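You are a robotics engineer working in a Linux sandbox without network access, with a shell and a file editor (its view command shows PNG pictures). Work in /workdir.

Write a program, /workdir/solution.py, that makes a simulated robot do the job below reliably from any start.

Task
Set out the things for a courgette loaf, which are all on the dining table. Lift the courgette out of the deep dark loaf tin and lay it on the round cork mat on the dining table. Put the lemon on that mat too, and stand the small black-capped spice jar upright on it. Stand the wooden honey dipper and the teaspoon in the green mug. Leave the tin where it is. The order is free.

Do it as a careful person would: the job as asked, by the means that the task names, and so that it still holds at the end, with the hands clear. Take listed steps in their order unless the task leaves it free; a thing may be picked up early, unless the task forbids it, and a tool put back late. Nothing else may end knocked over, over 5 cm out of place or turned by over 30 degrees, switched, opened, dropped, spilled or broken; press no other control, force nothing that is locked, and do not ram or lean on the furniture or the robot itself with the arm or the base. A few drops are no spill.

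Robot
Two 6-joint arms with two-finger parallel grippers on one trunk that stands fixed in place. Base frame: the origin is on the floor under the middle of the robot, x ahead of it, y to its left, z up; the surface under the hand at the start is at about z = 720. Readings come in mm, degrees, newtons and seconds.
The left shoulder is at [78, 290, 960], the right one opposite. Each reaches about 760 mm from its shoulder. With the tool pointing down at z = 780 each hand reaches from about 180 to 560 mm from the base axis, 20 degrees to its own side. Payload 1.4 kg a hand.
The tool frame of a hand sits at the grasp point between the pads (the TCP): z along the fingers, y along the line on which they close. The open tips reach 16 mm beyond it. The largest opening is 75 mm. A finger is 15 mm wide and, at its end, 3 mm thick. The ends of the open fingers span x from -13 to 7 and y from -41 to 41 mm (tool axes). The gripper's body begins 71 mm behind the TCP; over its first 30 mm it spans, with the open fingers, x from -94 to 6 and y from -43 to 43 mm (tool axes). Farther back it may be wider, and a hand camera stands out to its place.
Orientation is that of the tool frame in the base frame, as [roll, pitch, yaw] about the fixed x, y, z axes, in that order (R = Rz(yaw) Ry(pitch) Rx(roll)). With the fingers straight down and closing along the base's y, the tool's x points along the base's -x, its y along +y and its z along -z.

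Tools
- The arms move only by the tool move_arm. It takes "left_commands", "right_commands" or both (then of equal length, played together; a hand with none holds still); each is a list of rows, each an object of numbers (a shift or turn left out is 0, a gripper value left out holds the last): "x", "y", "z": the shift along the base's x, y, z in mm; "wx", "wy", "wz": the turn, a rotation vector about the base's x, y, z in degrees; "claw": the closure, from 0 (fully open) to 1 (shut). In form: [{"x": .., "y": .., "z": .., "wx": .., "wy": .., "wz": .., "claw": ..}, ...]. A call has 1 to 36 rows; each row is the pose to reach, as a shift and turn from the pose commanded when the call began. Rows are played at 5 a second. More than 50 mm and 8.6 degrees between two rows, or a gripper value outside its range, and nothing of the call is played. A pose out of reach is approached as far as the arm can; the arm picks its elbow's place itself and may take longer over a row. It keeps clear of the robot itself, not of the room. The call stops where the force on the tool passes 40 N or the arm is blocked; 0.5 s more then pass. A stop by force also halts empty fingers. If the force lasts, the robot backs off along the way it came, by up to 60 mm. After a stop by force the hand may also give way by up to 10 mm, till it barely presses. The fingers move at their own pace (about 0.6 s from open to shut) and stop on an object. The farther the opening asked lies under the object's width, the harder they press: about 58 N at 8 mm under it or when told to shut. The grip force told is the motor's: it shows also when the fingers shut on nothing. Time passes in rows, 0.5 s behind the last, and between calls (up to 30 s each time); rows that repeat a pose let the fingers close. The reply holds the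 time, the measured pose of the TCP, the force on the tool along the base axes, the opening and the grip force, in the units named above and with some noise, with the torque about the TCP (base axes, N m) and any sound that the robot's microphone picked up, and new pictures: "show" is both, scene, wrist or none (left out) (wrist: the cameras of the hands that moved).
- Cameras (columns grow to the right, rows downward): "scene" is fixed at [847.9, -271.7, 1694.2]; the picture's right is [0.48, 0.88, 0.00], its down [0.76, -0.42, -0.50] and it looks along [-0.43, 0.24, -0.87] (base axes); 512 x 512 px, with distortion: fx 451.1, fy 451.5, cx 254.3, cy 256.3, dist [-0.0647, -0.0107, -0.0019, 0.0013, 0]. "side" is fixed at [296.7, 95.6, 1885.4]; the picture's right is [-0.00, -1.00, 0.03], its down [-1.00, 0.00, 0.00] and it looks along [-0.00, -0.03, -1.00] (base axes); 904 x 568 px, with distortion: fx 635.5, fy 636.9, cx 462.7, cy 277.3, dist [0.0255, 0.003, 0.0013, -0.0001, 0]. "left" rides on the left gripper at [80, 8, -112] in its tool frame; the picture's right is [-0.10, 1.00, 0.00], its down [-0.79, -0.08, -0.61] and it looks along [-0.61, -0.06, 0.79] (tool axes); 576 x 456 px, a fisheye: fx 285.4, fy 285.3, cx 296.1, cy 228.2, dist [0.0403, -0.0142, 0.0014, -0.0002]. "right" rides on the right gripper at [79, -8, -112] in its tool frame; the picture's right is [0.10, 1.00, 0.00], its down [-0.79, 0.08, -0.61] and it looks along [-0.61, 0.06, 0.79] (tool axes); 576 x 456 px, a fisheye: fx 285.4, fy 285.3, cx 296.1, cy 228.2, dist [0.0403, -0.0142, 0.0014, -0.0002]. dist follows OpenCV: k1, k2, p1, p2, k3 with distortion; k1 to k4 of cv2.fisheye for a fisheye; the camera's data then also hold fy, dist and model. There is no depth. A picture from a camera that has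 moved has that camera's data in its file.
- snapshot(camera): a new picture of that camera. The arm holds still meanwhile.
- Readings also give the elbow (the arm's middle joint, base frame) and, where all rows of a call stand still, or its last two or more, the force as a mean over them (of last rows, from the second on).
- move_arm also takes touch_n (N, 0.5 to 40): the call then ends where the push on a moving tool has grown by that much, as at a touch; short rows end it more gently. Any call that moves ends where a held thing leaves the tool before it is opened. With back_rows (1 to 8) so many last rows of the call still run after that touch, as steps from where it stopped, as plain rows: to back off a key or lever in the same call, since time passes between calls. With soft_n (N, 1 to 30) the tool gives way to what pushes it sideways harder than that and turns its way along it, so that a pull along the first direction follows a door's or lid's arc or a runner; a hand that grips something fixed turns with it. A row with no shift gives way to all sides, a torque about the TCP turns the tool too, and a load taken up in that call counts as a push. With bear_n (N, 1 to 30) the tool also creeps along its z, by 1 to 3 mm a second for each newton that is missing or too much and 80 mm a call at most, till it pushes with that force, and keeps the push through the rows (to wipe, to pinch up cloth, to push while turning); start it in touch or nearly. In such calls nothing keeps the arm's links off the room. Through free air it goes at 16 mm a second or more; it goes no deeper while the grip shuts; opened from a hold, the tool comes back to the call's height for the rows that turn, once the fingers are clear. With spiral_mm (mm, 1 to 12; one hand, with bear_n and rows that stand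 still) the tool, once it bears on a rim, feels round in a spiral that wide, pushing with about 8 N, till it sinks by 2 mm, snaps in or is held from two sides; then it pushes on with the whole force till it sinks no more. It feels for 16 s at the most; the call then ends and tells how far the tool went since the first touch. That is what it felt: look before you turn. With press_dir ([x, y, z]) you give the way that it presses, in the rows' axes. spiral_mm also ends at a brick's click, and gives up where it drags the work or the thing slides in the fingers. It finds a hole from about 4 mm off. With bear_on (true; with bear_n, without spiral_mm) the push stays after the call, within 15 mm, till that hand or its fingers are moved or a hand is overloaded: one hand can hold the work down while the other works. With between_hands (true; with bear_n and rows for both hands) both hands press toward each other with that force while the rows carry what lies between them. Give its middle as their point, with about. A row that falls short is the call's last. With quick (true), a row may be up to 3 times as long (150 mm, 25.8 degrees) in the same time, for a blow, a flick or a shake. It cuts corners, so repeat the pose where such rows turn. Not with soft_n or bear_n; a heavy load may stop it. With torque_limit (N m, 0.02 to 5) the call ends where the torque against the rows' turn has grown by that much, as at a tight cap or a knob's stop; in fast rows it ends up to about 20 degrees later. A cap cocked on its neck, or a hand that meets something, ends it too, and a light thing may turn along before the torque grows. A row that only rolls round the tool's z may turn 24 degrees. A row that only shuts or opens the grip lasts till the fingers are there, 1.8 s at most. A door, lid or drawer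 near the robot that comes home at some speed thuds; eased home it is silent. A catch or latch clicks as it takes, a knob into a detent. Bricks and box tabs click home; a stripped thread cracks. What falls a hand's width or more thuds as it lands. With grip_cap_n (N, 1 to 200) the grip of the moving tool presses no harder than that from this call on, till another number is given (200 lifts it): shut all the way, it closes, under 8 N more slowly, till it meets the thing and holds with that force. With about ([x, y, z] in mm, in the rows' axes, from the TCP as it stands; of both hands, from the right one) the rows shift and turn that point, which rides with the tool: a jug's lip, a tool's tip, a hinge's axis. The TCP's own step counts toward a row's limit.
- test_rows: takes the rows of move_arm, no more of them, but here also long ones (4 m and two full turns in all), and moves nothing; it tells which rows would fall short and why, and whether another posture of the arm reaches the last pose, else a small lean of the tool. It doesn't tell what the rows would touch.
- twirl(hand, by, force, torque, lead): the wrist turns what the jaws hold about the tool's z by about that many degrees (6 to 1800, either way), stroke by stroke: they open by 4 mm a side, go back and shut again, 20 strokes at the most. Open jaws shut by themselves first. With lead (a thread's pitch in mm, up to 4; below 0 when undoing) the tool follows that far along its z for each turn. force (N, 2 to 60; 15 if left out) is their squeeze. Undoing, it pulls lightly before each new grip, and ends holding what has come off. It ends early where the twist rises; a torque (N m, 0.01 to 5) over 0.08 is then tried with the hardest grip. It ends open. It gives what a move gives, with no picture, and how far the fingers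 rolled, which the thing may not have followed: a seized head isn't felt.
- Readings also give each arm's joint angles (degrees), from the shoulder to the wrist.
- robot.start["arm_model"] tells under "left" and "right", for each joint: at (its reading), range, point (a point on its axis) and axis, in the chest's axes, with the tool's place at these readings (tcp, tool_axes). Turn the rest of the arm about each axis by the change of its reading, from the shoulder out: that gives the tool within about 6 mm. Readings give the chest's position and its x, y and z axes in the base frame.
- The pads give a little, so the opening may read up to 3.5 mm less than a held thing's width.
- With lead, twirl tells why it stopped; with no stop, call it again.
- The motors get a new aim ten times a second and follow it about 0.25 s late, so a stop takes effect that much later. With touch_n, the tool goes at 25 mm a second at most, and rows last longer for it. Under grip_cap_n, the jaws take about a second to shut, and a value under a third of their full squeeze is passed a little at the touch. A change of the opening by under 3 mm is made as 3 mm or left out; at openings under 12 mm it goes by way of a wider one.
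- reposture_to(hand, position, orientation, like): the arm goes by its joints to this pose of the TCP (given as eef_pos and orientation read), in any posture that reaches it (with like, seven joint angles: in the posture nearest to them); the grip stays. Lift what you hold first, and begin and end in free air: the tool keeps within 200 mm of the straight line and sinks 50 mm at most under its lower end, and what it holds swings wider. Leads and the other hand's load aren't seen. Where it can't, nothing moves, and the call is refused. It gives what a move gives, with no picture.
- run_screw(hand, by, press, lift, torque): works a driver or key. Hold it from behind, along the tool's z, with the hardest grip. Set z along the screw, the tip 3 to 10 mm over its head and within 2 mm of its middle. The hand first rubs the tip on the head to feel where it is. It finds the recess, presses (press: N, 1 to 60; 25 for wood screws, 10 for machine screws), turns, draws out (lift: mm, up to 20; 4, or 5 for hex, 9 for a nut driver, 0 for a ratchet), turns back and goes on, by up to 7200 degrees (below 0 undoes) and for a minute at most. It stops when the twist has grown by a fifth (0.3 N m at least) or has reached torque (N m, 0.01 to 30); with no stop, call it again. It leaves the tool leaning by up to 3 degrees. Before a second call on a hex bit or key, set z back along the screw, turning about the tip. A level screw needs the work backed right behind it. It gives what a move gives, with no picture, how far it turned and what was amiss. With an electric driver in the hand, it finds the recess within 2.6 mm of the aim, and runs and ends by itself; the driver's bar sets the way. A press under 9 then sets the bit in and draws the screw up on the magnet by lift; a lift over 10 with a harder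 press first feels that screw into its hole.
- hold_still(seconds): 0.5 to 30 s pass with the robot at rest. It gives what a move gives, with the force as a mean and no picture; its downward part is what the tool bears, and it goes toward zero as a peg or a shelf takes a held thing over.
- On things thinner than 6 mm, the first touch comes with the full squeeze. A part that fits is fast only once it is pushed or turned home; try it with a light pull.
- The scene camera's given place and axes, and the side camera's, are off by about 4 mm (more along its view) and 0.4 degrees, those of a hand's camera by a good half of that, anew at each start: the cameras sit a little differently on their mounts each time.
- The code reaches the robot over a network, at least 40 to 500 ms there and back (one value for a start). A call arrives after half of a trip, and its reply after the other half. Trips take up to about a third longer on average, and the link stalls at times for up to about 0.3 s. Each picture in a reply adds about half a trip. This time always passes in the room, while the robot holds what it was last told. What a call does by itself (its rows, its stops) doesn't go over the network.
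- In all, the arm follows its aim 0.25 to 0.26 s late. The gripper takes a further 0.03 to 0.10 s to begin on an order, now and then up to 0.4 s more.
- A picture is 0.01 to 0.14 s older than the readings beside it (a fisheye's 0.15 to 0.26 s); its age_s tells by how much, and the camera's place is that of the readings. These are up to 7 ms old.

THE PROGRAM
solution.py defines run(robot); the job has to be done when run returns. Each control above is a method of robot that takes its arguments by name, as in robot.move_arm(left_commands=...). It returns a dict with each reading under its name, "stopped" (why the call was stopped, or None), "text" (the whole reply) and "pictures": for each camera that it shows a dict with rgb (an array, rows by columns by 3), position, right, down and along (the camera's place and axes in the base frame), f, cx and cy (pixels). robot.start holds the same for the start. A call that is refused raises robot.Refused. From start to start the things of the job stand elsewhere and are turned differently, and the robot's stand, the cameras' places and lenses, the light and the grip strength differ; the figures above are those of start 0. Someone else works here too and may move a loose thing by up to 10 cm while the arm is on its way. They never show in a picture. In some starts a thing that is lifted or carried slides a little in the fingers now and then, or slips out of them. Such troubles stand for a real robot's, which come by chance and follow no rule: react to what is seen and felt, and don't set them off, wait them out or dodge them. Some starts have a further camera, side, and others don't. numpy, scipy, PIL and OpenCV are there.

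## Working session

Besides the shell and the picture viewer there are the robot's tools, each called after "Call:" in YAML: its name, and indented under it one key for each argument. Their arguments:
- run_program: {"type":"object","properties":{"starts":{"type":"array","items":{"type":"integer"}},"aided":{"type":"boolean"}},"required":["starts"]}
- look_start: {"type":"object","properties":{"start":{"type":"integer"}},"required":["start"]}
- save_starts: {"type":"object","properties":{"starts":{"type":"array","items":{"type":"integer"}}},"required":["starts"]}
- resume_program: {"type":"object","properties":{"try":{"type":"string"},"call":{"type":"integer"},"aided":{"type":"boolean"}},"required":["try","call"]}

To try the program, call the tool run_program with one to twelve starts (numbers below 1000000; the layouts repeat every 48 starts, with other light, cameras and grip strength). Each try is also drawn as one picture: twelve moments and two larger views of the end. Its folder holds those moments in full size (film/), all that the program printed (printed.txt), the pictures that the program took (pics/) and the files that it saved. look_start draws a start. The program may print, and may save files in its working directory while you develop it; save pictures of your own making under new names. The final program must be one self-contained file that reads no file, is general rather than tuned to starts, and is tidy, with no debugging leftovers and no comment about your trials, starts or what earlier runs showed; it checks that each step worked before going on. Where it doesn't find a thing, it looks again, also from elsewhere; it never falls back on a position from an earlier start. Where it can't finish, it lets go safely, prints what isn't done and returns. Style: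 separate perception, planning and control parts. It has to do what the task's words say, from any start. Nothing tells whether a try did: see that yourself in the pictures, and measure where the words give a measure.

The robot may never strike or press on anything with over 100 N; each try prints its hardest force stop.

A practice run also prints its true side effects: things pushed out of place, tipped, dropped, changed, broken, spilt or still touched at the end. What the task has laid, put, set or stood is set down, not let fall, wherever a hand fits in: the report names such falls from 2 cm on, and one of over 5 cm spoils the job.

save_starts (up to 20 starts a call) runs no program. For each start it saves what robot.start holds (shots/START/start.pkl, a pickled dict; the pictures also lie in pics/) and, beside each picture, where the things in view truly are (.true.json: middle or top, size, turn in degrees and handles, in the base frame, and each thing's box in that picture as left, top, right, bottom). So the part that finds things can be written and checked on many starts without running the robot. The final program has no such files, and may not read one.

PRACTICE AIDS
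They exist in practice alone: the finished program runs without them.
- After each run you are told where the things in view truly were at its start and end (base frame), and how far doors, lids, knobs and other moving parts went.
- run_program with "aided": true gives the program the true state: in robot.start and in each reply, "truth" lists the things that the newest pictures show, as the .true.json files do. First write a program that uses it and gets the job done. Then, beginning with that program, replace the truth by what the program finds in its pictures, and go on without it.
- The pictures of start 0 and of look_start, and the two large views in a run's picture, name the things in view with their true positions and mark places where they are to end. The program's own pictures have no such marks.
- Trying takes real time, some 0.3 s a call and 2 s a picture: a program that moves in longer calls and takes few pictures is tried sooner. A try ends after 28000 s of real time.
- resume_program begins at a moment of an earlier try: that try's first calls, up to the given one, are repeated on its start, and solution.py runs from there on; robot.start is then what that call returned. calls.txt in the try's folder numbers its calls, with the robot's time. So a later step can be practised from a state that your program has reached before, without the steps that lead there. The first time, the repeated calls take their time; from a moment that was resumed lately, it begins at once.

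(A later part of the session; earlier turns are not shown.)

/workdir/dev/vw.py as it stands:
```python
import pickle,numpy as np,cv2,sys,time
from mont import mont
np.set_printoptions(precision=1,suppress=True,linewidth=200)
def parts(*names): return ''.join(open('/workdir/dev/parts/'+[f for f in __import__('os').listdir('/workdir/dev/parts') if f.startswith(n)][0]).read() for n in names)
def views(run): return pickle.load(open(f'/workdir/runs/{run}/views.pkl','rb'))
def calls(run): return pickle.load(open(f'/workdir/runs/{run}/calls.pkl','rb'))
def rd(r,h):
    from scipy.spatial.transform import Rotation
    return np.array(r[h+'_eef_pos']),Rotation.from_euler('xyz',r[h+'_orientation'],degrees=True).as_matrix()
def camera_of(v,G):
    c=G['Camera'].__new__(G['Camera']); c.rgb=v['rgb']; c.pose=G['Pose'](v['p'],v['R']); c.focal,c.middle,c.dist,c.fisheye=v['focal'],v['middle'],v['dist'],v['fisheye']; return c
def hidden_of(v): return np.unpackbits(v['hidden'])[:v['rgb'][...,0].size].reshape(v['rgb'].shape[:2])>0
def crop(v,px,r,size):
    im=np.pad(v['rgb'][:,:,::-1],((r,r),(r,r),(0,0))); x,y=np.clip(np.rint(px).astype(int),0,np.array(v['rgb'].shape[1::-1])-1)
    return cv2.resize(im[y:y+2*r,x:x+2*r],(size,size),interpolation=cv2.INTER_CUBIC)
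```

```bash
cd /workdir/dev; cat t36.py t42.py t48.py t50.py tp.py
```

```text
from data import *
run=sys.argv[1]; V=views(run); idx=eval(sys.argv[2])
ims=[]
for i in idx:
    im=V[i]['rgb'][:,:,::-1].copy(); cv2.putText(im,f"{i} {V[i]['name']}",(3,18),0,.6,(0,255,255),2); ims.append(im)
mont(ims,'a.png',int(sys.argv[3]) if len(sys.argv)>3 else 4,int(sys.argv[4]) if len(sys.argv)>4 else 500)
# replay logged views through Scene
from data import *
exec(parts('p0','p1a','p1b','p1c_th'))
cv2.setNumThreads(1)
class Cal:
    v=None
    def part(s,k): return s.v[k]
    def edge_room(s,xy): return s.v['table'][2]-length(xy-s.v['table'][:2])
def err(th,t):
    o=th.centre-t.centre
    if th.name=='lemon': o=o-3.5*t.axis
    yaw=(azimuth(th.across)-azimuth(t.across)+180)%360-180
    if th.name in('lemon','tin'): yaw=(yaw+90)%180-90
    if th.name=='orange' or th.name=='jar' and t.upright: yaw=0 if th.upright else 99
    return np.array([o@t.axis,o@t.across,yaw]) if not t.upright else np.array([o[0],o[1],yaw])
def replay(run,upto=999):
    V=labelled(run,globals()); cal=Cal(); sc=Scene(cal); groups=[]; out=[]
    ns=next(i for i,v in enumerate(V) if i>0 and v['name']=='right' and v['arms']['right']['q'] is not None and v['p'][2]<960)
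    groups=[list(range(ns))]
    for i in range(ns,len(V)):
        if groups[-1][0]>0 and V[i]['look']==V[groups[-1][0]]['look']: groups[-1].append(i)
        else: groups.append([i])
    last=None
    for g in groups:
        if g[0]>upto: break
        v=cal.v=V[g[-1]]; load=None
        for s,a in v['arms'].items():
            if a['load']: load=Thing(**a['load']).moved(Linkage(s,a['base']).tool(a['q']))
        if load and sc.held!=load.name:
            sc.things.setdefault(load.name,load); sc.take(load.name)
        if not load and sc.held:
            if sc.held in v['things']: sc.release(Thing(**v['things'][sc.held]))
            else: sc.lose()
        views=[]
        for i in g: cal.v=V[i]; views.append(View(V[i]['name'],V[i]['cam'],V[i]['hid'],cal))
        t0=time.time(); sc.update(views,load); dt=time.time()-t0
        E={n:err(sc.things[n],t) for n,t in v['true'].items() if n in sc.things and n!='mat'}
        nxt=V[g[-1]+1]['held'] if g[-1]+1<len(V) else []
        out.append(dict(run=run,g=g,E=E,doubted=set(sc.doubted),dt=dt,things=dict(sc.things),grasp=nxt[0] if nxt and not load else None,held=sc.held,other=v['other']))
    return out
if __name__=='__main__':
    out=[]
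    for run in RUNS[int(sys.argv[1])::2]: out+=replay(run,int(sys.argv[2]))
    for o in out: o['things']={n:vars(t) for n,t in o['things'].items()}
    pickle.dump(out,open(f'rep{sys.argv[1]}.pkl','wb'))
from data import *
exec(parts('p0','p1a','p1b','p1c_th'))
ims=[]
for spec in sys.argv[1:]:
    s,i=map(int,spec.split(':')); run=[r for r in RUNS if r.endswith('start%d'%s)][0]
    V=labelled(run,globals()); v=V[i]; a=v['arms'][v['name']]; load=Thing(**a['load']); tool=Linkage(v['name'],a['base']).tool(a['q'])
    im=v['rgb'][:,:,::-1].copy(); P=paint(load.moved(tool),v['cam'].project,im.shape)
    im=np.clip(im*1.3,0,255).astype(np.uint8)
    for m,c in ((P>0,(0,0,255)),(v['hid'],(255,200,0))):
        cs,_=cv2.findContours(m.astype(np.uint8),cv2.RETR_LIST,cv2.CHAIN_APPROX_NONE); cv2.drawContours(im,cs,-1,c,1)
    cv2.putText(im,spec,(3,18),0,.6,(0,255,255),2); ims.append(im[:400,60:520])
mont(ims,'a.png',4,460)
from vw import *
exec(parts('p0'))
def chain(run,side,lo=0,hi=999,show=True):
    st,C=calls(run); p,R=rd(st,side); out=[]
    for i,(k,a,r) in enumerate(C,1):
        rows=a.get(side+'_commands') if k=='move_arm' else None
        if not rows: continue
        last=np.array([rows[-1].get(k,0) for k in ('x','y','z','wx','wy','wz')],float)
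        p,R=p+last[:3],rotation(last[3:])@R
        mp,mR=rd(r,side); lag=NOMINAL[side].joints(Pose(p,R))-NOMINAL[side].joints(Pose(mp,mR))
        if show and lo<=i<=hi: print(i,len(rows),'cmd',p,'cmd-meas',p-mp,'lag',lag,'F',r[side+'_contact_force'],[k for k in a if 'commands' not in k],r['stopped'] or '')
        out.append((i,p-mp,lag))
        if r['stopped'] or 'bear_n' in a: p,R=mp,mR
    return out
if __name__=='__main__': chain(sys.argv[1],sys.argv[2],int(sys.argv[3]),int(sys.argv[4]))
import sys,time
from common import *
src=open('parts/p0_geometry.py').read()+open('parts/p2_planning.py').read()
exec(src)
np.set_printoptions(precision=0,suppress=True,linewidth=200)
NAMES={'courgette':'courgette','lemon':'lemon','honey dipper':'dipper','teaspoon':'spoon'}
class Sc:
    looks=0
    def __init__(s,t):
        s.things={}
        for k,n in NAMES.items(): s.things[n]=lying(n,t[k]['centre'],t[k]['yaw'],724 if n=='courgette' else 720)
        c=np.array(t['loaf tin']['centre']); s.things['tin']=lying('tin',c,-90.)
        s.tc=c[:2]+[359,-110]
        s.things['orange']=standing('orange',c[:2]+[330,-60])
        s.things['mat']=standing('mat',t['round place mat']['centre']); s.things['jar']=standing('jar',t['jar of cinnamon']['centre'])
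        m=t['stoneware mug']; s.things['mug']=standing('mug',np.array(m['centre'])-19.5*heading(m['yaw']),m['yaw'])
    def in_tin(s,t): return (np.abs((t.centre-s.things['tin'].centre)@s.things['tin'].frame().R)[:2]<[115,55]).all()
    def support(s,t): return 724 if s.in_tin(t) else 726 if length((t.centre-s.things['mat'].centre)[:2])<180 else 720
    def edge_room(s,xy): return 567-length(xy-s.tc)
if __name__=='__main__':
  for s in eval(sys.argv[1]):
    sc=Sc(truth(s)); line='%2d'%s; t0=time.time()
    for n,side in (('courgette','right'),('lemon','right'),('jar','right'),('spoon','left'),('dipper','left')):
      for h in (side,'left' if side=='right' else 'right'):
        P=Planner(NOMINAL[h],np.zeros(6),sc); th=sc.things[n]; G=P.grasps(th)
        g,sp,c=P.pick_and_place(th,G,P.goal_spots(th))
        if g is None: line+=' | %s%s NONE g%d %.1f'%(n[:3],h[0],len(G),G.cost.min(initial=99)); continue
        a=g.hold.R[0]; skew=np.degrees(np.arcsin(g.tool.R[:,1]@th.axis))
        line+=' | %s %4.1f(%4.1f)'%(n[:3],c,g.cost)
        if abs(skew)>10: line+=' SK%.0f'%skew
        if n in UTENSILS: line+=' a%4.0f s%3.0f'%(np.degrees(np.arctan2(a[0],a[2])),g.hold.p[0])
        sc.things[n]=Thing.at(n,sp.frame)
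        if n in UTENSILS:
            m=sc.things['mug'].centre; d=-unit(sp.frame.R[:,0]*[1,1,0]); ax=-unit(Z+.5*d); tip=m*[1,1,0]+728*Z-12*d
            sc.things[n]=Thing(n,tip-70*ax,ax,np.cross(Z,d))
        break
    print(line,'%.0fs'%(time.time()-t0),flush=True)
```

```bash
cd /workdir/runs; for s in 1 13 16 5; do echo == $s; cut -c1-220 012_start$s/printed.txt | head -40; done; cat ../dev/exp1.py | head -80
```

```text
== 1
c49 v13 SETBACK a move was stopped: stopped in row 4 (left hand): the held thing left the tool; the commanded pose is now the measured one
calls 187 views 48 cpu 26
== 13
c55 v15 SETBACK a move was stopped: stopped in row 1 (left hand): the held thing left the tool; the commanded pose is now the measured one
calls 186 views 50 cpu 21
== 16
c15 v4 SETBACK a move was stopped: stopped in row 5 (left hand): the held thing left the tool; the commanded pose is now the measured one
c24 v6 SETBACK a move was stopped: stopped in row 6 (left hand): the held thing left the tool; the commanded pose is now the measured one
calls 184 views 47 cpu 25
== 5
calls 193 views 49 cpu 18


def _exp(self):
    arm = self.arms['left']
    for a in self.arms.values():
        self.park(a)
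    self.look('scene')
    for xy in SURVEY['left']:
        self.visit(arm, np.array([*xy, TABLE_Z]), 340)
    rnd = np.random.default_rng(int(abs(self.scene.things['spoon'].centre[1] * 1000)))
    name, first = 'spoon', rnd.integers(5)
    for n in range(15):
        method = 'ABCDE'[(n + first) % 5]
        try:
            thing = self.scene.things[name]
            s, lean = rnd.uniform(-34, -5), rnd.uniform(-10, 45)
            GRASP_RANGES[name] = [(s - 4, s, s + 4), (-45, lean, 50), (-30, 0, 30), (-15, 0, 15), (20, 36, 62)]
            grasps = self.planner(arm).grasps(thing)
            if not len(grasps) or thing.centre[2] < 700:
                if name == 'dipper': break
                name = 'dipper'; continue
            grasp = grasps[grasps.cost.argmin()]
            self.travel(arm, arm.linkage.joints(grasp.backed(40)), grasp.opening)
            self.look('left')
            arm.settle(grasp.tool.shifted(5 * Z), 2.5)
            bear = dict(bear_n=3, press_dir=[0, 0, -1])
            arm._call([{'z': 0.0}] * 6, **bear)
            z = arm.tool.p[2] - grasp.tool.p[2]
            if method == 'A':
                arm._call([{'claw': 1.0}] * 6, grip_cap_n=60, **bear)
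            elif method == 'B':
                arm._call([{'claw': 1.0}] * 8, grip_cap_n=15, **bear)
            elif method == 'C':
                arm._call([{'claw': 1.0}] * 14, grip_cap_n=7, **bear)
            elif method == 'D':
                arm._call([{'claw': 1 - w / 75} for w in (20, 14, 10, 7, 4, 4, 4)], grip_cap_n=200, **bear)
            elif method == 'E':
                arm._call([{'claw': 1.0}] * 8, grip_cap_n=15)
            w0, f0, down = arm.opening, arm.reply['left_finger_force'], arm.tool
            tip = (down.place(np.array([[-1.0, 0, 16]]))[0] - thing.centre) @ thing.axis
            words = [name, method, 'tip', float(tip), 'lean', float(np.degrees(np.arcsin(down.R[:, 2] @ thing.axis))), 'x', round(down.R[:, 0] @ thing.axis), 'roll', float(np.degrees(np.arcsin(down.R[2, 1]))), 'z', float(z), 'w', w0, 'f', f0]
            try:
                arm.straight(down.shifted(grasp.lift))
                self.look('left')
                t = _NEW[name][1]
                words += ['| w', arm.opening, 'f', arm.reply['left_finger_force'], 'up', t['centre'][2] - thing.centre[2], 'tilt', t['tilt'], t['foot_top_z'], 'moved', float(length((self.scene.things[name].centre - thing.centre - grasp.lift)[:2]))]
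                arm.settle(down.shifted(3 * Z), 3)
            except Setback as e:
                words += ['| LOST']
            _log('EXP', *words)
            arm.open(26)
            arm.straight(arm.tool.shifted(-45 * arm.tool.R[:, 2]))
            self.look('left', 'scene') if w0 < 0.4 else self.look('left')
            if _NEW[name][1]['tilt'] > 30: _log('EXP flipped', _NEW[name][1]['tilt'])
        except Setback:
            arm.open(26)
            arm.straight(arm.tool.shifted(-30 * arm.tool.R[:, 2]))
            self.look('left', 'scene')


Job.run = _exp
```

```bash
cd /workdir/runs; grep -H -E "gripped|load spoon|says|SETBACK" 013_start{6,12,17,19}/log.txt | cut -c1-240
```

```text
013_start6/log.txt:c25 v9   gripped 41.6 11.4
013_start6/log.txt:c50 v18   gripped 55.3 7.6
013_start6/log.txt:c80 v27   gripped 43.4 17.8
013_start6/log.txt:c109 v36   gripped 7.3 38.9
013_start6/log.txt:c139 v49   gripped 2.1 10.2
013_start6/log.txt:c142 v51   load spoon [29.2  0.   9.1] [100.   -0.   -2.4] width 2.1 z 762.4 783.9 | off [ 1.9 -5.7 -4.1] yaw -80.0 -91.9 tilt 73 0.1 [751.0, 791.0]
013_start6/log.txt:c145 v53   load spoon [29.2  0.   9.1] [100.   -0.   -2.4] width 2.1 z 832.1 967.4 | off [ 3.8 -1.7 -3.6] yaw 171.0 150.3 tilt 104 -73.1 [827.0, 967.0]
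013_start6/log.txt:c150 v55   load spoon [29.2  0.   9.1] [100.   -0.   -2.4] width 2.1 z 788.9 923.8 | off [ 4.6 -1.6 -4. ] yaw 173.0 152.1 tilt 104 -72.4 [783.0, 923.0]
013_start12/log.txt:c20 v7 SETBACK something holds the hand back
013_start12/log.txt:c36 v12   gripped 41.7 9.7
013_start12/log.txt:c62 v21   gripped 55.4 6.8
013_start12/log.txt:c88 v30   gripped 43.4 16.5
013_start12/log.txt:c116 v39   gripped 7.3 42.9
013_start12/log.txt:c145 v50   gripped 6.7 39.2
013_start12/log.txt:c149 v52   load spoon [-31.6  -0.   20.2] [-96.7  -0.   25.5] width 6.7 z 765.9 787.3 | off [ 2.9  1.1 -2.2] yaw -60.0 -58.6 tilt 11 0.8 [763.0, 782.0]
013_start12/log.txt:c152 v54   load spoon [-31.6  -0.   20.2] [-96.7  -0.   25.5] width 6.7 z 836.2 966.8 | off [ 4.1 -1.2 -2. ] yaw 59.0 61.7 tilt 74 -66.8 [836.0, 976.0]
013_start12/log.txt:c156 v56   load spoon [-31.6  -0.   20.2] [-96.7  -0.   25.5] width 6.7 z 790.0 922.3 | off [ 2.4 -0.2 -0.1] yaw 58.0 61.4 tilt 75 -68.8 [788.0, 929.0]
013_start17/log.txt:c25 v9   gripped 41.8 10.9
013_start17/log.txt:c50 v18   gripped 55.2 9.1
013_start17/log.txt:c80 v27   gripped 43.3 17.9
013_start17/log.txt:c107 v36   gripped 7.6 15.6
013_start17/log.txt:c136 v47   gripped 6.9 10.8
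013_start17/log.txt:c140 v49   load spoon [23.7  0.  26.4] [85.   0.  52.6] width 6.9 z 765.4 786.9 | off [-0.3  2.9  3.8] yaw -112.0 -108.4 tilt 1 1.3 [759.0, 776.0]
013_start17/log.txt:c141 v49   says stopped in row 16 (left hand): the held thing left the tool; the commanded pose is now the measured one
013_start17/log.txt:c141 v49 SETBACK a move was stopped: stopped in row 16 (left hand): the held thing left the tool; the commanded pose is now the measured one
013_start17/log.txt:c154 v54   gripped 2.3 9.5
013_start17/log.txt:c158 v56   load spoon [18.8  0.   9.6] [99.5 -0.  -9.5] width 2.3 z 764.6 786.0 | off [ 1.  -4.8 -4.4] yaw 120.0 108.6 tilt 76 -1.2 [755.0, 795.0]
013_start17/log.txt:c161 v58   load spoon [18.8  0.   9.6] [99.5 -0.  -9.5] width 2.3 z 834.9 970.4 | off [ 1.5 -3.9 -6.3] yaw 131.0 92.0 tilt 89 -73.3 [830.0, 972.0]
013_start17/log.txt:c165 v60   load spoon [18.8  0.   9.6] [99.5 -0.  -9.5] width 2.3 z 790.5 925.8 | off [ 1.8 -4.7 -6. ] yaw 130.0 91.0 tilt 89 -73.2 [785.0, 927.0]
013_start19/log.txt:c24 v9   gripped 41.6 13.2
013_start19/log.txt:c48 v18   gripped 55.4 6.2
013_start19/log.txt:c76 v27   gripped 43.5 18.1
013_start19/log.txt:c103 v36   gripped 7.8 10.4
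013_start19/log.txt:c133 v47   gripped 7.2 26.8
013_start19/log.txt:c137 v49   load spoon [28.6  0.  22.8] [93.  -0.  36.7] width 7.2 z 765.3 786.8 | off [-2.  -1.7  0.4] yaw 85.0 85.5 tilt 0 -0.1 [763.0, 778.0]
013_start19/log.txt:c140 v51   load spoon [28.6  0.  22.8] [93.  -0.  36.7] width 7.2 z 834.1 968.8 | off [-0.5 -1.1 -0.4] yaw -179.0 179.4 tilt 75 -72.2 [832.0, 973.0]
013_start19/log.txt:c144 v53   load spoon [28.6  0.  22.8] [93.  -0.  36.7] width 7.2 z 786.3 921.4 | off [-0.2  0.9 -0.4] yaw -178.0 180.0 tilt 75 -72.7 [784.0, 925.0]
```

```bash
cd /workdir/runs; grep -h "EXP" 012_start*/log.txt | cut -d' ' -f3- | grep -E "spoon|flipped" | sort -k3,3 -s | cut -c1-200 | awk '{print}' | head -150
```

```text
EXP flipped 176
EXP flipped 176
EXP flipped 176
EXP flipped 176
EXP flipped 176
EXP flipped 176
EXP flipped 176
EXP flipped 176
EXP flipped 176
EXP flipped 176
EXP flipped 176
EXP flipped 176
EXP flipped 176
EXP spoon A tip -23.0 lean 11.1 x -1 roll 6.8 z 3.2 w 6.4 f 57.0 | w 6.4 f 57.2 up 25.5 tilt 8 [742.0, 761.0] moved 0.9
EXP spoon A tip -20.5 lean -9.4 x -1 roll 4.9 z 3.4 w 6.2 f 57.2 | w 6.2 f 57.4 up 24.5 tilt 12 [738.0, 759.0] moved 2.0
EXP spoon A tip -13.2 lean -0.1 x -1 roll 0.6 z 2.7 w 5.6 f 57.0 | w 5.6 f 57.0 up 24.5 tilt 22 [736.0, 760.0] moved 4.1
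EXP spoon A tip -10.1 lean 1.3 x -1 roll -0.0 z -1.9 w 6.0 f 59.0 | w 5.7 f 59.2 up 21.5 tilt 5 [736.0, 753.0] moved 2.1
EXP spoon A tip -9.6 lean 12.9 x -1 roll 1.4 z -0.7 w 5.5 f 58.6 | w 5.5 f 58.5 up 21.5 tilt 2 [740.0, 756.0] moved 1.4
EXP spoon A tip -22.2 lean 24.7 x -1 roll -0.7 z -0.7 w 1.8 f 59.0 | w 1.8 f 58.4 up 25.5 tilt 88 [731.0, 770.0] moved 6.4
EXP spoon A tip -1.6 lean 22.2 x 1 roll 0.4 z 2.4 w 5.6 f 53.5 | w 5.3 f 53.6 up 22.5 tilt 10 [736.0, 755.0] moved 2.3
EXP spoon A tip -6.1 lean -3.5 x 1 roll 1.8 z 2.0 w 5.6 f 53.6 | LOST
EXP spoon A tip -12.5 lean 25.0 x 1 roll -0.2 z 3.9 w 6.2 f 52.9 | w 6.2 f 52.6 up 22.5 tilt 3 [740.0, 757.0] moved 4.1
EXP spoon A tip -30.3 lean 12.9 x 1 roll -0.4 z 3.5 w 7.6 f 58.2 | w 7.6 f 57.9 up 26.5 tilt 178 [741.0, 760.0] moved 2.2
EXP spoon A tip -7.6 lean -3.0 x 1 roll 0.1 z 2.9 w 5.6 f 57.9 | w 5.6 f 57.9 up 26.5 tilt 175 [739.0, 761.0] moved 1.0
EXP spoon A tip -13.7 lean 8.7 x 1 roll -0.0 z 3.4 w 6.4 f 58.0 | w 6.4 f 57.9 up 25.5 tilt 176 [738.0, 761.0] moved 2.2
EXP spoon A tip -0.8 lean 29.1 x 1 roll -0.1 z 2.0 w 5.9 f 51.5 | w 5.7 f 50.2 up 19.5 tilt 4 [734.0, 751.0] moved 5.1
EXP spoon A tip -17.8 lean 2.9 x 1 roll -1.3 z 13.0 w 0.0 f 36.5 | w 0.0 f 36.2 up 1.5 tilt 5 [719.0, 735.0] moved 0.1
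EXP spoon A tip -24.1 lean -8.9 x 1 roll -0.2 z 2.5 w 6.4 f 50.8 | LOST
EXP spoon A tip -19.0 lean 22.0 x 1 roll -0.2 z 1.3 w 6.3 f 55.8 | w 6.3 f 55.8 up 27.5 tilt 11 [741.0, 761.0] moved 3.0
EXP spoon A tip -18.2 lean 3.1 x 1 roll 0.5 z 2.2 w 6.3 f 55.8 | w 6.3 f 55.9 up 29.5 tilt 12 [741.0, 762.0] moved 1.0
EXP spoon A tip -22.2 lean 24.7 x 1 roll 0.1 z 2.5 w 6.7 f 55.7 | w 6.7 f 56.1 up 25.5 tilt 17 [737.0, 761.0] moved 2.8
EXP spoon A tip -29.0 lean 8.3 x 1 roll 9.1 z 3.6 w 6.7 f 52.0 | w 6.7 f 52.2 up 19.5 tilt 11 [736.0, 757.0] moved 5.4
EXP spoon A tip -6.9 lean 4.2 x 1 roll -0.1 z 3.1 w 5.8 f 52.2 | w 5.8 f 52.0 up 22.5 tilt 1 [738.0, 754.0] moved 1.0
EXP spoon A tip -19.4 lean 6.3 x 1 roll 0.4 z 3.7 w 6.5 f 52.0 | w 6.4 f 51.7 up 24.5 tilt 9 [737.0, 757.0] moved 3.0
EXP spoon A tip -9.2 lean 5.1 x 1 roll -0.3 z 1.9 w 5.7 f 55.1 | w 5.7 f 55.1 up 5.5 tilt 15 [720.0, 742.0] moved 5.0
EXP spoon A tip -1.2 lean 6.0 x 1 roll 3.3 z 2.1 w 5.3 f 54.9 | w 5.3 f 54.8 up 17.5 tilt 3 [735.0, 751.0] moved 1.0
EXP spoon A tip -15.8 lean 4.4 x 1 roll -0.0 z 1.6 w 6.1 f 54.8 | w 6.1 f 54.9 up 12.5 tilt 17 [724.0, 747.0] moved 3.2
EXP spoon B tip -10.9 lean 4.9 x -1 roll 6.0 z 3.5 w 5.9 f 29.0 | w 5.9 f 28.9 up 23.5 tilt 19 [737.0, 761.0] moved 1.0
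EXP spoon B tip -29.6 lean 0.8 x -1 roll 3.9 z 3.2 w 7.0 f 32.8 | w 7.0 f 32.5 up 28.5 tilt 19 [740.0, 763.0] moved 2.2
EXP spoon B tip -12.9 lean 14.2 x 1 roll -6.7 z 3.0 w 6.2 f 32.9 | w 6.2 f 33.2 up 24.5 tilt 2 [742.0, 759.0] moved 4.0
EXP spoon B tip -11.4 lean 9.8 x -1 roll -0.0 z -1.3 w 0.0 f 15.3 | w 0.0 f 14.3 up 0.5 tilt 18 [716.0, 739.0] moved 81.6
EXP spoon B tip -14.7 lean -2.5 x -1 roll -0.1 z -1.8 w 6.2 f 18.7 | w 6.2 f 17.5 up 16.5 tilt 1 [736.0, 751.0] moved 1.0
EXP spoon B tip -23.9 lean 32.9 x -1 roll 0.3 z 0.5 w 6.8 f 29.8 | w 6.8 f 28.6 up 19.5 tilt 2 [737.0, 755.0] moved 6.9
EXP spoon B tip -2.7 lean 0.4 x 1 roll 0.4 z -0.6 w 2.2 f 24.6 | w 2.2 f 25.0 up 25.5 tilt 87 [732.0, 772.0] moved 4.5
EXP spoon B tip -21.0 lean 25.0 x 1 roll -0.1 z 2.6 w 6.7 f 44.3 | w 6.4 f 43.5 up 20.5 tilt 13 [733.0, 755.0] moved 2.2
EXP spoon B tip -17.0 lean 1.9 x 1 roll 0.1 z 2.4 w 6.4 f 16.1 | w 6.4 f 15.6 up 24.5 tilt 18 [738.0, 761.0] moved 3.0
EXP spoon B tip -7.7 lean -1.7 x 1 roll 0.1 z 2.9 w 6.4 f 19.3 | w 6.4 f 20.1 up 27.5 tilt 176 [740.0, 762.0] moved 0.0
EXP spoon B tip -16.5 lean 16.9 x 1 roll 0.2 z 3.3 w 7.2 f 11.1 | w 7.2 f 11.1 up 23.5 tilt 171 [735.0, 759.0] moved 2.0
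EXP spoon B tip -9.7 lean -0.1 x 1 roll -0.1 z 3.1 w 6.4 f 26.3 | w 6.4 f 26.0 up 24.5 tilt 174 [737.0, 759.0] moved 2.8
EXP spoon B tip -25.5 lean 21.6 x 1 roll 0.9 z 0.1 w 6.8 f 35.7 | w 6.8 f 35.2 up 13.5 tilt 13 [729.0, 751.0] moved 2.3
EXP spoon B tip -3.5 lean 1.0 x 1 roll 2.2 z 1.7 w 5.8 f 16.1 | w 5.8 f 15.7 up 23.5 tilt 26 [737.0, 763.0] moved 4.4
EXP spoon B tip -23.9 lean 7.6 x 1 roll -4.3 z 2.6 w 6.6 f 33.4 | w 6.6 f 34.2 up 22.5 tilt 1 [740.0, 756.0] moved 3.1
EXP spoon B tip -13.3 lean 30.9 x 1 roll -2.0 z 0.4 w 6.7 f 14.1 | w 6.7 f 14.6 up 24.5 tilt 22 [737.0, 765.0] moved 1.2
EXP spoon B tip -27.9 lean 9.5 x 1 roll 0.3 z 1.9 w 7.4 f 15.2 | w 7.4 f 14.8 up 26.5 tilt 2 [741.0, 757.0] moved 5.0
EXP spoon B tip -11.2 lean 21.1 x 1 roll 0.2 z 2.0 w 6.3 f 12.5 | w 6.3 f 12.6 up 28.5 tilt 14 [740.0, 762.0] moved 2.0
EXP spoon B tip -19.7 lean 7.8 x 1 roll 0.4 z 2.8 w 6.7 f 19.1 | w 6.6 f 19.0 up 17.5 tilt 10 [730.0, 750.0] moved 5.8
EXP spoon B tip -25.7 lean 24.3 x 1 roll 0.2 z 4.1 w 6.8 f 34.4 | w 2.2 f 10.4 up 18.5 tilt 87 [723.0, 766.0] moved 2.0
EXP spoon B tip -19.3 lean 31.2 x 1 roll 0.1 z 4.4 w 7.0 f 38.9 | w 7.0 f 38.8 up 14.5 tilt 1 [732.0, 747.0] moved 5.8
EXP spoon B tip -9.0 lean 4.2 x 1 roll -0.1 z 1.8 w 6.1 f 19.3 | w 6.1 f 19.1 up 19.5 tilt 12 [732.0, 753.0] moved 1.0
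EXP spoon B tip -11.1 lean 3.3 x 1 roll 0.2 z 1.7 w 6.1 f 18.0 | w 6.1 f 18.3 up 16.5 tilt 18 [731.0, 755.0] moved 1.4
EXP spoon B tip -17.9 lean -2.9 x 1 roll 0.1 z 1.4 w 6.8 f 9.8 | w 6.8 f 9.2 up 19.5 tilt 7 [733.0, 751.0] moved 2.2
EXP spoon C tip -6.3 lean 27.6 x -1 roll 6.0 z 4.4 w 6.4 f 8.1 | w 6.4 f 7.6 up 25.5 tilt 20 [739.0, 763.0] moved 1.0
EXP spoon C tip -10.6 lean 3.9 x -1 roll 2.8 z 3.2 w 6.2 f 8.6 | w 6.2 f 8.2 up 24.5 tilt 18 [737.0, 760.0] moved 2.0
EXP spoon C tip -14.0 lean 13.9 x 1 roll -5.8 z 3.2 w 6.4 f 30.8 | w 6.4 f 31.1 up 24.5 tilt 20 [738.0, 763.0] moved 3.2
EXP spoon C tip -31.1 lean -2.3 x -1 roll 0.8 z -1.4 w 7.3 f 8.6 | w 7.3 f 7.7 up 22.5 tilt 19 [733.0, 756.0] moved 4.0
EXP spoon C tip -15.2 lean 19.8 x -1 roll -0.1 z -0.5 w 6.5 f 9.2 | w 6.5 f 9.4 up 18.5 tilt 1 [737.0, 753.0] moved 4.9
EXP spoon C tip -18.9 lean 23.1 x -1 roll 0.0 z -0.3 w 6.5 f 7.4 | w 6.5 f 7.3 up 18.5 tilt 15 [732.0, 758.0] moved 9.0
EXP spoon C tip -9.1 lean 3.6 x 1 roll 0.4 z 0.6 w 6.4 f 4.8 | w 6.4 f 4.7 up 19.5 tilt 12 [732.0, 754.0] moved 0.2
EXP spoon C tip -29.3 lean 23.3 x 1 roll -0.1 z 2.6 w 7.6 f 6.8 | w 7.6 f 7.6 up 23.5 tilt 17 [734.0, 758.0] moved 3.2
EXP spoon C tip -7.3 lean 6.9 x 1 roll 0.1 z 2.7 w 6.4 f 7.8 | w 6.2 f 7.6 up 26.5 tilt 10 [739.0, 759.0] moved 1.0
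EXP spoon C tip -5.6 lean 17.4 x 1 roll 0.4 z 3.7 w 6.4 f 28.5 | w 6.4 f 28.6 up 25.5 tilt 171 [737.0, 761.0] moved 1.4
EXP spoon C tip -13.5 lean 13.2 x 1 roll 0.0 z 3.1 w 6.8 f 40.7 | w 6.8 f 40.9 up 26.5 tilt 176 [739.0, 761.0] moved 2.8
EXP spoon C tip -19.1 lean 11.4 x 1 roll -0.0 z 3.5 w 2.4 f 5.6 | w 2.4 f 5.3 up 26.5 tilt 86 [730.0, 770.0] moved 4.5
EXP spoon C tip -6.9 lean 23.2 x 1 roll 0.1 z 0.7 w 6.4 f 10.6 | w 6.4 f 10.0 up 19.5 tilt 14 [731.0, 754.0] moved 1.1
EXP spoon C tip -17.7 lean 1.3 x 1 roll 0.1 z 1.7 w 6.5 f 36.2 | w 6.4 f 36.1 up 17.5 tilt 9 [731.0, 750.0] moved 5.7
EXP spoon C tip -13.0 lean 1.0 x 1 roll -1.2 z 1.7 w 6.6 f 8.3 | w 6.6 f 8.2 up 19.5 tilt 18 [735.0, 758.0] moved 3.0
EXP spoon C tip -16.8 lean 26.8 x 1 roll -1.4 z 1.4 w 7.0 f 10.5 | w 7.0 f 10.0 up 29.5 tilt 18 [741.0, 766.0] moved 2.0
EXP spoon C tip -13.5 lean 19.5 x 1 roll -0.3 z 1.6 w 7.0 f 5.9 | w 7.0 f 5.2 up 28.5 tilt 29 [740.0, 769.0] moved 3.6
EXP spoon C tip -23.3 lean 10.2 x 1 roll 0.2 z 2.2 w 6.7 f 31.4 | w 6.7 f 30.0 up 28.5 tilt 15 [740.0, 763.0] moved 3.1
EXP spoon C tip -10.2 lean 7.2 x 1 roll 0.5 z 3.0 w 6.5 f 7.4 | w 6.5 f 8.3 up 20.5 tilt 14 [734.0, 758.0] moved 4.2
EXP spoon C tip -27.9 lean 2.9 x 1 roll 0.4 z 3.3 w 7.0 f 28.0 | w 7.0 f 27.5 up 24.5 tilt 18 [735.0, 759.0] moved 4.1
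EXP spoon C tip -13.6 lean 11.8 x 1 roll 0.8 z 3.8 w 2.5 f 9.2 | w 2.5 f 8.9 up 23.5 tilt 88 [729.0, 771.0] moved 4.0
EXP spoon C tip -35.0 lean -3.6 x 1 roll -0.9 z 1.0 w 7.2 f 9.3 | w 7.2 f 9.8 up 7.5 tilt 18 [721.0, 746.0] moved 7.3
EXP spoon C tip -26.2 lean -0.7 x 1 roll -0.1 z 1.8 w 7.2 f 9.8 | w 7.2 f 8.8 up 18.5 tilt 13 [731.0, 753.0] moved 2.2
EXP spoon C tip -11.5 lean 0.7 x 1 roll 0.2 z 1.4 w 6.1 f 21.6 | w 6.1 f 22.1 up 8.5 tilt 5 [721.0, 740.0] moved 5.8
EXP spoon D tip -15.7 lean 25.7 x -1 roll 8.1 z 4.5 w 6.2 f 25.3 | LOST
EXP spoon D tip -12.2 lean -2.0 x -1 roll 0.3 z 3.3 w 6.4 f 25.3 | w 6.2 f 24.6 up 24.5 tilt 15 [736.0, 759.0] moved 2.8
EXP spoon D tip -8.4 lean -4.3 x -1 roll 0.3 z 3.4 w 6.2 f 20.1 | w 5.9 f 19.5 up 22.5 tilt 15 [734.0, 759.0] moved 2.0
EXP spoon D tip -15.3 lean 9.9 x -1 roll -0.1 z -1.5 w 6.5 f 21.2 | w 6.5 f 20.1 up 22.5 tilt 5 [736.0, 755.0] moved 4.3
EXP spoon D tip -10.9 lean 2.1 x -1 roll 0.4 z -1.1 w 6.0 f 19.3 | w 6.0 f 18.5 up 9.5 tilt 2 [727.0, 745.0] moved 6.4
EXP spoon D tip -30.1 lean 13.8 x -1 roll 0.2 z -1.1 w 6.5 f 48.5 | w 6.5 f 48.7 up 24.5 tilt 13 [737.0, 759.0] moved 3.6
EXP spoon D tip -11.6 lean 5.5 x 1 roll 0.4 z 1.1 w 6.2 f 48.0 | w 6.2 f 17.6 up 22.5 tilt 19 [733.0, 756.0] moved 5.7
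EXP spoon D tip -27.8 lean 8.0 x 1 roll -0.1 z 2.0 w 6.7 f 42.5 | w 6.7 f 42.9 up 27.5 tilt 14 [740.0, 762.0] moved 1.0
EXP spoon D tip -16.0 lean 8.6 x 1 roll 0.0 z 2.8 w 6.4 f 46.2 | w 6.4 f 45.9 up 27.5 tilt 2 [742.0, 758.0] moved 1.0
EXP spoon D tip -8.5 lean 28.3 x 1 roll 0.6 z 3.1 w 6.4 f 19.9 | LOST
EXP spoon D tip -29.4 lean 3.9 x 1 roll -0.0 z 3.4 w 8.0 f 43.0 | w 8.0 f 42.4 up 25.5 tilt 175 [738.0, 761.0] moved 3.6
EXP spoon D tip -7.7 lean 11.7 x 1 roll -0.0 z 3.2 w 6.0 f 48.7 | w 6.0 f 48.7 up 25.5 tilt 176 [738.0, 760.0] moved 2.8
EXP spoon D tip -15.2 lean 3.6 x 1 roll 0.1 z 0.7 w 6.2 f 45.6 | w 6.0 f 44.4 up 25.5 tilt 17 [737.0, 761.0] moved 3.0
EXP spoon D tip -18.0 lean 0.2 x 1 roll -0.0 z 16.3 w 5.0 f 1.1 | w 4.7 f 0.1 up 3.5 tilt 13 [717.0, 738.0] moved 3.2
EXP spoon D tip -26.0 lean -5.4 x 1 roll -0.1 z 1.3 w 6.7 f 44.1 | w 6.6 f 44.1 up 22.5 tilt 1 [739.0, 753.0] moved 3.2
EXP spoon D tip -22.5 lean 25.7 x 1 roll -0.3 z 1.2 w 6.7 f 48.9 | w 6.7 f 48.2 up 29.5 tilt 18 [740.0, 765.0] moved 4.1
EXP spoon D tip -6.6 lean 17.5 x 1 roll 1.8 z 2.0 w 5.9 f 51.3 | w 6.3 f 18.5 up 27.5 tilt 3 [744.0, 761.0] moved 1.0
EXP spoon D tip -23.2 lean 22.9 x 1 roll -0.0 z 2.2 w 6.7 f 47.4 | w 6.7 f 48.2 up 31.5 tilt 18 [742.0, 765.0] moved 2.8
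EXP spoon D tip -19.8 lean 14.9 x 1 roll 0.4 z 3.1 w 6.2 f 42.7 | w 6.2 f 43.1 up 14.5 tilt 14 [725.0, 750.0] moved 5.8
EXP spoon D tip -15.6 lean 25.7 x 1 roll -0.1 z 4.2 w 6.5 f 45.4 | w 6.5 f 45.5 up 16.5 tilt 7 [733.0, 752.0] moved 4.5
EXP spoon D tip -20.1 lean -9.4 x 1 roll -1.8 z 8.8 w 6.1 f 47.1 | w 6.1 f 47.4 up 26.5 tilt 13 [740.0, 761.0] moved 8.6
EXP spoon D tip -22.2 lean 0.5 x 1 roll -0.3 z 1.6 w 6.8 f 19.7 | w 6.5 f 19.7 up 16.5 tilt 17 [729.0, 752.0] moved 5.2
EXP spoon D tip -10.4 lean 0.8 x 1 roll -0.1 z 1.6 w 6.1 f 16.0 | w 6.1 f 15.8 up 6.5 tilt 10 [720.0, 740.0] moved 2.0
EXP spoon D tip -12.1 lean 0.1 x 1 roll -0.2 z 1.2 w 6.1 f 18.8 | w 6.1 f 18.1 up 17.5 tilt 9 [732.0, 751.0] moved 2.0
EXP spoon E tip -30.3 lean -10.6 x -1 roll 6.0 z 3.5 w 6.7 f 44.0 | w 6.7 f 44.7 up 27.5 tilt 17 [740.0, 762.0] moved 2.0
EXP spoon E tip -30.6 lean -2.1 x -1 roll 0.9 z 3.0 w 7.3 f 21.3 | w 7.0 f 19.9 up 21.5 tilt 21 [733.0, 757.0] moved 3.6
EXP spoon E tip -21.4 lean -3.1 x -1 roll 0.3 z 3.2 w 6.7 f 44.7 | w 6.4 f 43.9 up 27.5 tilt 7 [740.0, 759.0] moved 1.0
EXP spoon E tip -13.0 lean -3.4 x -1 roll 0.1 z -2.2 w 6.2 f 11.0 | w 0.0 f 23.3 up 1.5 tilt 13 [717.0, 738.0] moved 8.0 | LOST
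EXP spoon E tip -4.7 lean 8.0 x -1 roll -0.2 z -1.2 w 5.7 f 17.6 | w 5.7 f 18.2 up 23.5 tilt 1 [742.0, 758.0] moved 3.1
EXP spoon E tip -12.3 lean 3.0 x -1 roll 0.0 z -1.7 w 6.0 f 18.0 | w 6.0 f 17.8 up 25.5 tilt 14 [737.0, 760.0] moved 2.2
EXP spoon E tip -18.8 lean 5.9 x 1 roll 0.3 z 1.5 w 6.2 f 45.5 | w 6.2 f 45.0 up 29.5 tilt 14 [741.0, 763.0] moved 3.2
EXP spoon E tip -8.3 lean -6.0 x 1 roll -0.1 z 1.8 w 5.9 f 17.0 | w 5.9 f 16.1 up 29.5 tilt 18 [740.0, 764.0] moved 1.4
EXP spoon E tip -2.6 lean -6.9 x 1 roll -0.0 z 2.6 w 5.6 f 16.6 | w 5.6 f 16.4 up 20.5 tilt 5 [737.0, 755.0] moved 4.1
EXP spoon E tip -25.6 lean -1.2 x 1 roll 0.3 z 2.3 w 6.8 f 20.1 | LOST
EXP spoon E tip -12.6 lean 24.7 x 1 roll -0.0 z 3.7 w 7.2 f 15.8 | w 7.2 f 16.2 up 27.5 tilt 177 [740.0, 761.0] moved 3.0
EXP spoon E tip -27.7 lean 12.7 x 1 roll -0.3 z 3.4 w 7.6 f 35.5 | w 7.6 f 34.5 up 29.5 tilt 156 [738.0, 768.0] moved 2.2
EXP spoon E tip -13.9 lean 15.7 x 1 roll 0.0 z 1.8 w 6.1 f 38.0 | w 6.1 f 38.8 up 22.5 tilt 18 [734.0, 757.0] moved 2.1
EXP spoon E tip -11.9 lean -5.4 x 1 roll -0.1 z 1.9 w 6.0 f 41.4 | w 6.3 f 16.3 up 23.5 tilt 4 [738.0, 756.0] moved 3.1
EXP spoon E tip -18.2 lean 9.7 x 1 roll -4.5 z 5.6 w 6.1 f 28.8 | w 6.1 f 28.5 up 31.5 tilt 14 [746.0, 769.0] moved 3.1
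EXP spoon E tip -23.3 lean 13.2 x 1 roll -0.1 z 1.5 w 7.0 f 15.9 | w 7.0 f 16.1 up 26.5 tilt 14 [738.0, 760.0] moved 1.0
EXP spoon E tip -9.7 lean 31.4 x 1 roll 0.1 z 2.2 w 6.7 f 13.8 | w 6.7 f 13.5 up 25.5 tilt 16 [741.0, 764.0] moved 4.4
EXP spoon E tip -18.7 lean 29.2 x 1 roll 0.1 z 2.7 w 6.7 f 42.1 | w 6.7 f 40.9 up 29.5 tilt 10 [743.0, 764.0] moved 4.5
EXP spoon E tip -29.1 lean 1.1 x 1 roll 6.3 z 1.5 w 7.0 f 27.7 | w 7.0 f 26.9 up 21.5 tilt 2 [740.0, 756.0] moved 6.0
EXP spoon E tip -6.1 lean 2.8 x 1 roll 0.3 z 3.2 w 6.0 f 16.5 | w 6.0 f 16.7 up 22.5 tilt 13 [739.0, 760.0] moved 3.6
EXP spoon E tip -21.3 lean -6.3 x 1 roll 0.4 z 3.1 w 6.5 f 28.3 | w 6.5 f 27.7 up 22.5 tilt 14 [738.0, 759.0] moved 4.0
EXP spoon E tip -28.2 lean -1.2 x 1 roll -0.5 z 1.7 w 6.5 f 38.3 | w 6.5 f 38.5 up 20.5 tilt 19 [732.0, 756.0] moved 3.6
EXP spoon E tip -21.6 lean 3.5 x 1 roll 0.3 z 2.1 w 6.5 f 44.5 | w 6.5 f 44.3 up 11.5 tilt 4 [729.0, 745.0] moved 1.0
EXP spoon E tip -6.4 lean 7.4 x 1 roll 3.0 z 2.0 w 6.1 f 18.8 | w 6.1 f 18.8 up 21.5 tilt 14 [737.0, 759.0] moved 3.2
```

```bash
cd /workdir/dev; python3 t36.py 013_start16 "[50,51,53,55,66,67,69,71,52,54,56,70]" 4 480
```

```text
(no output)
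```

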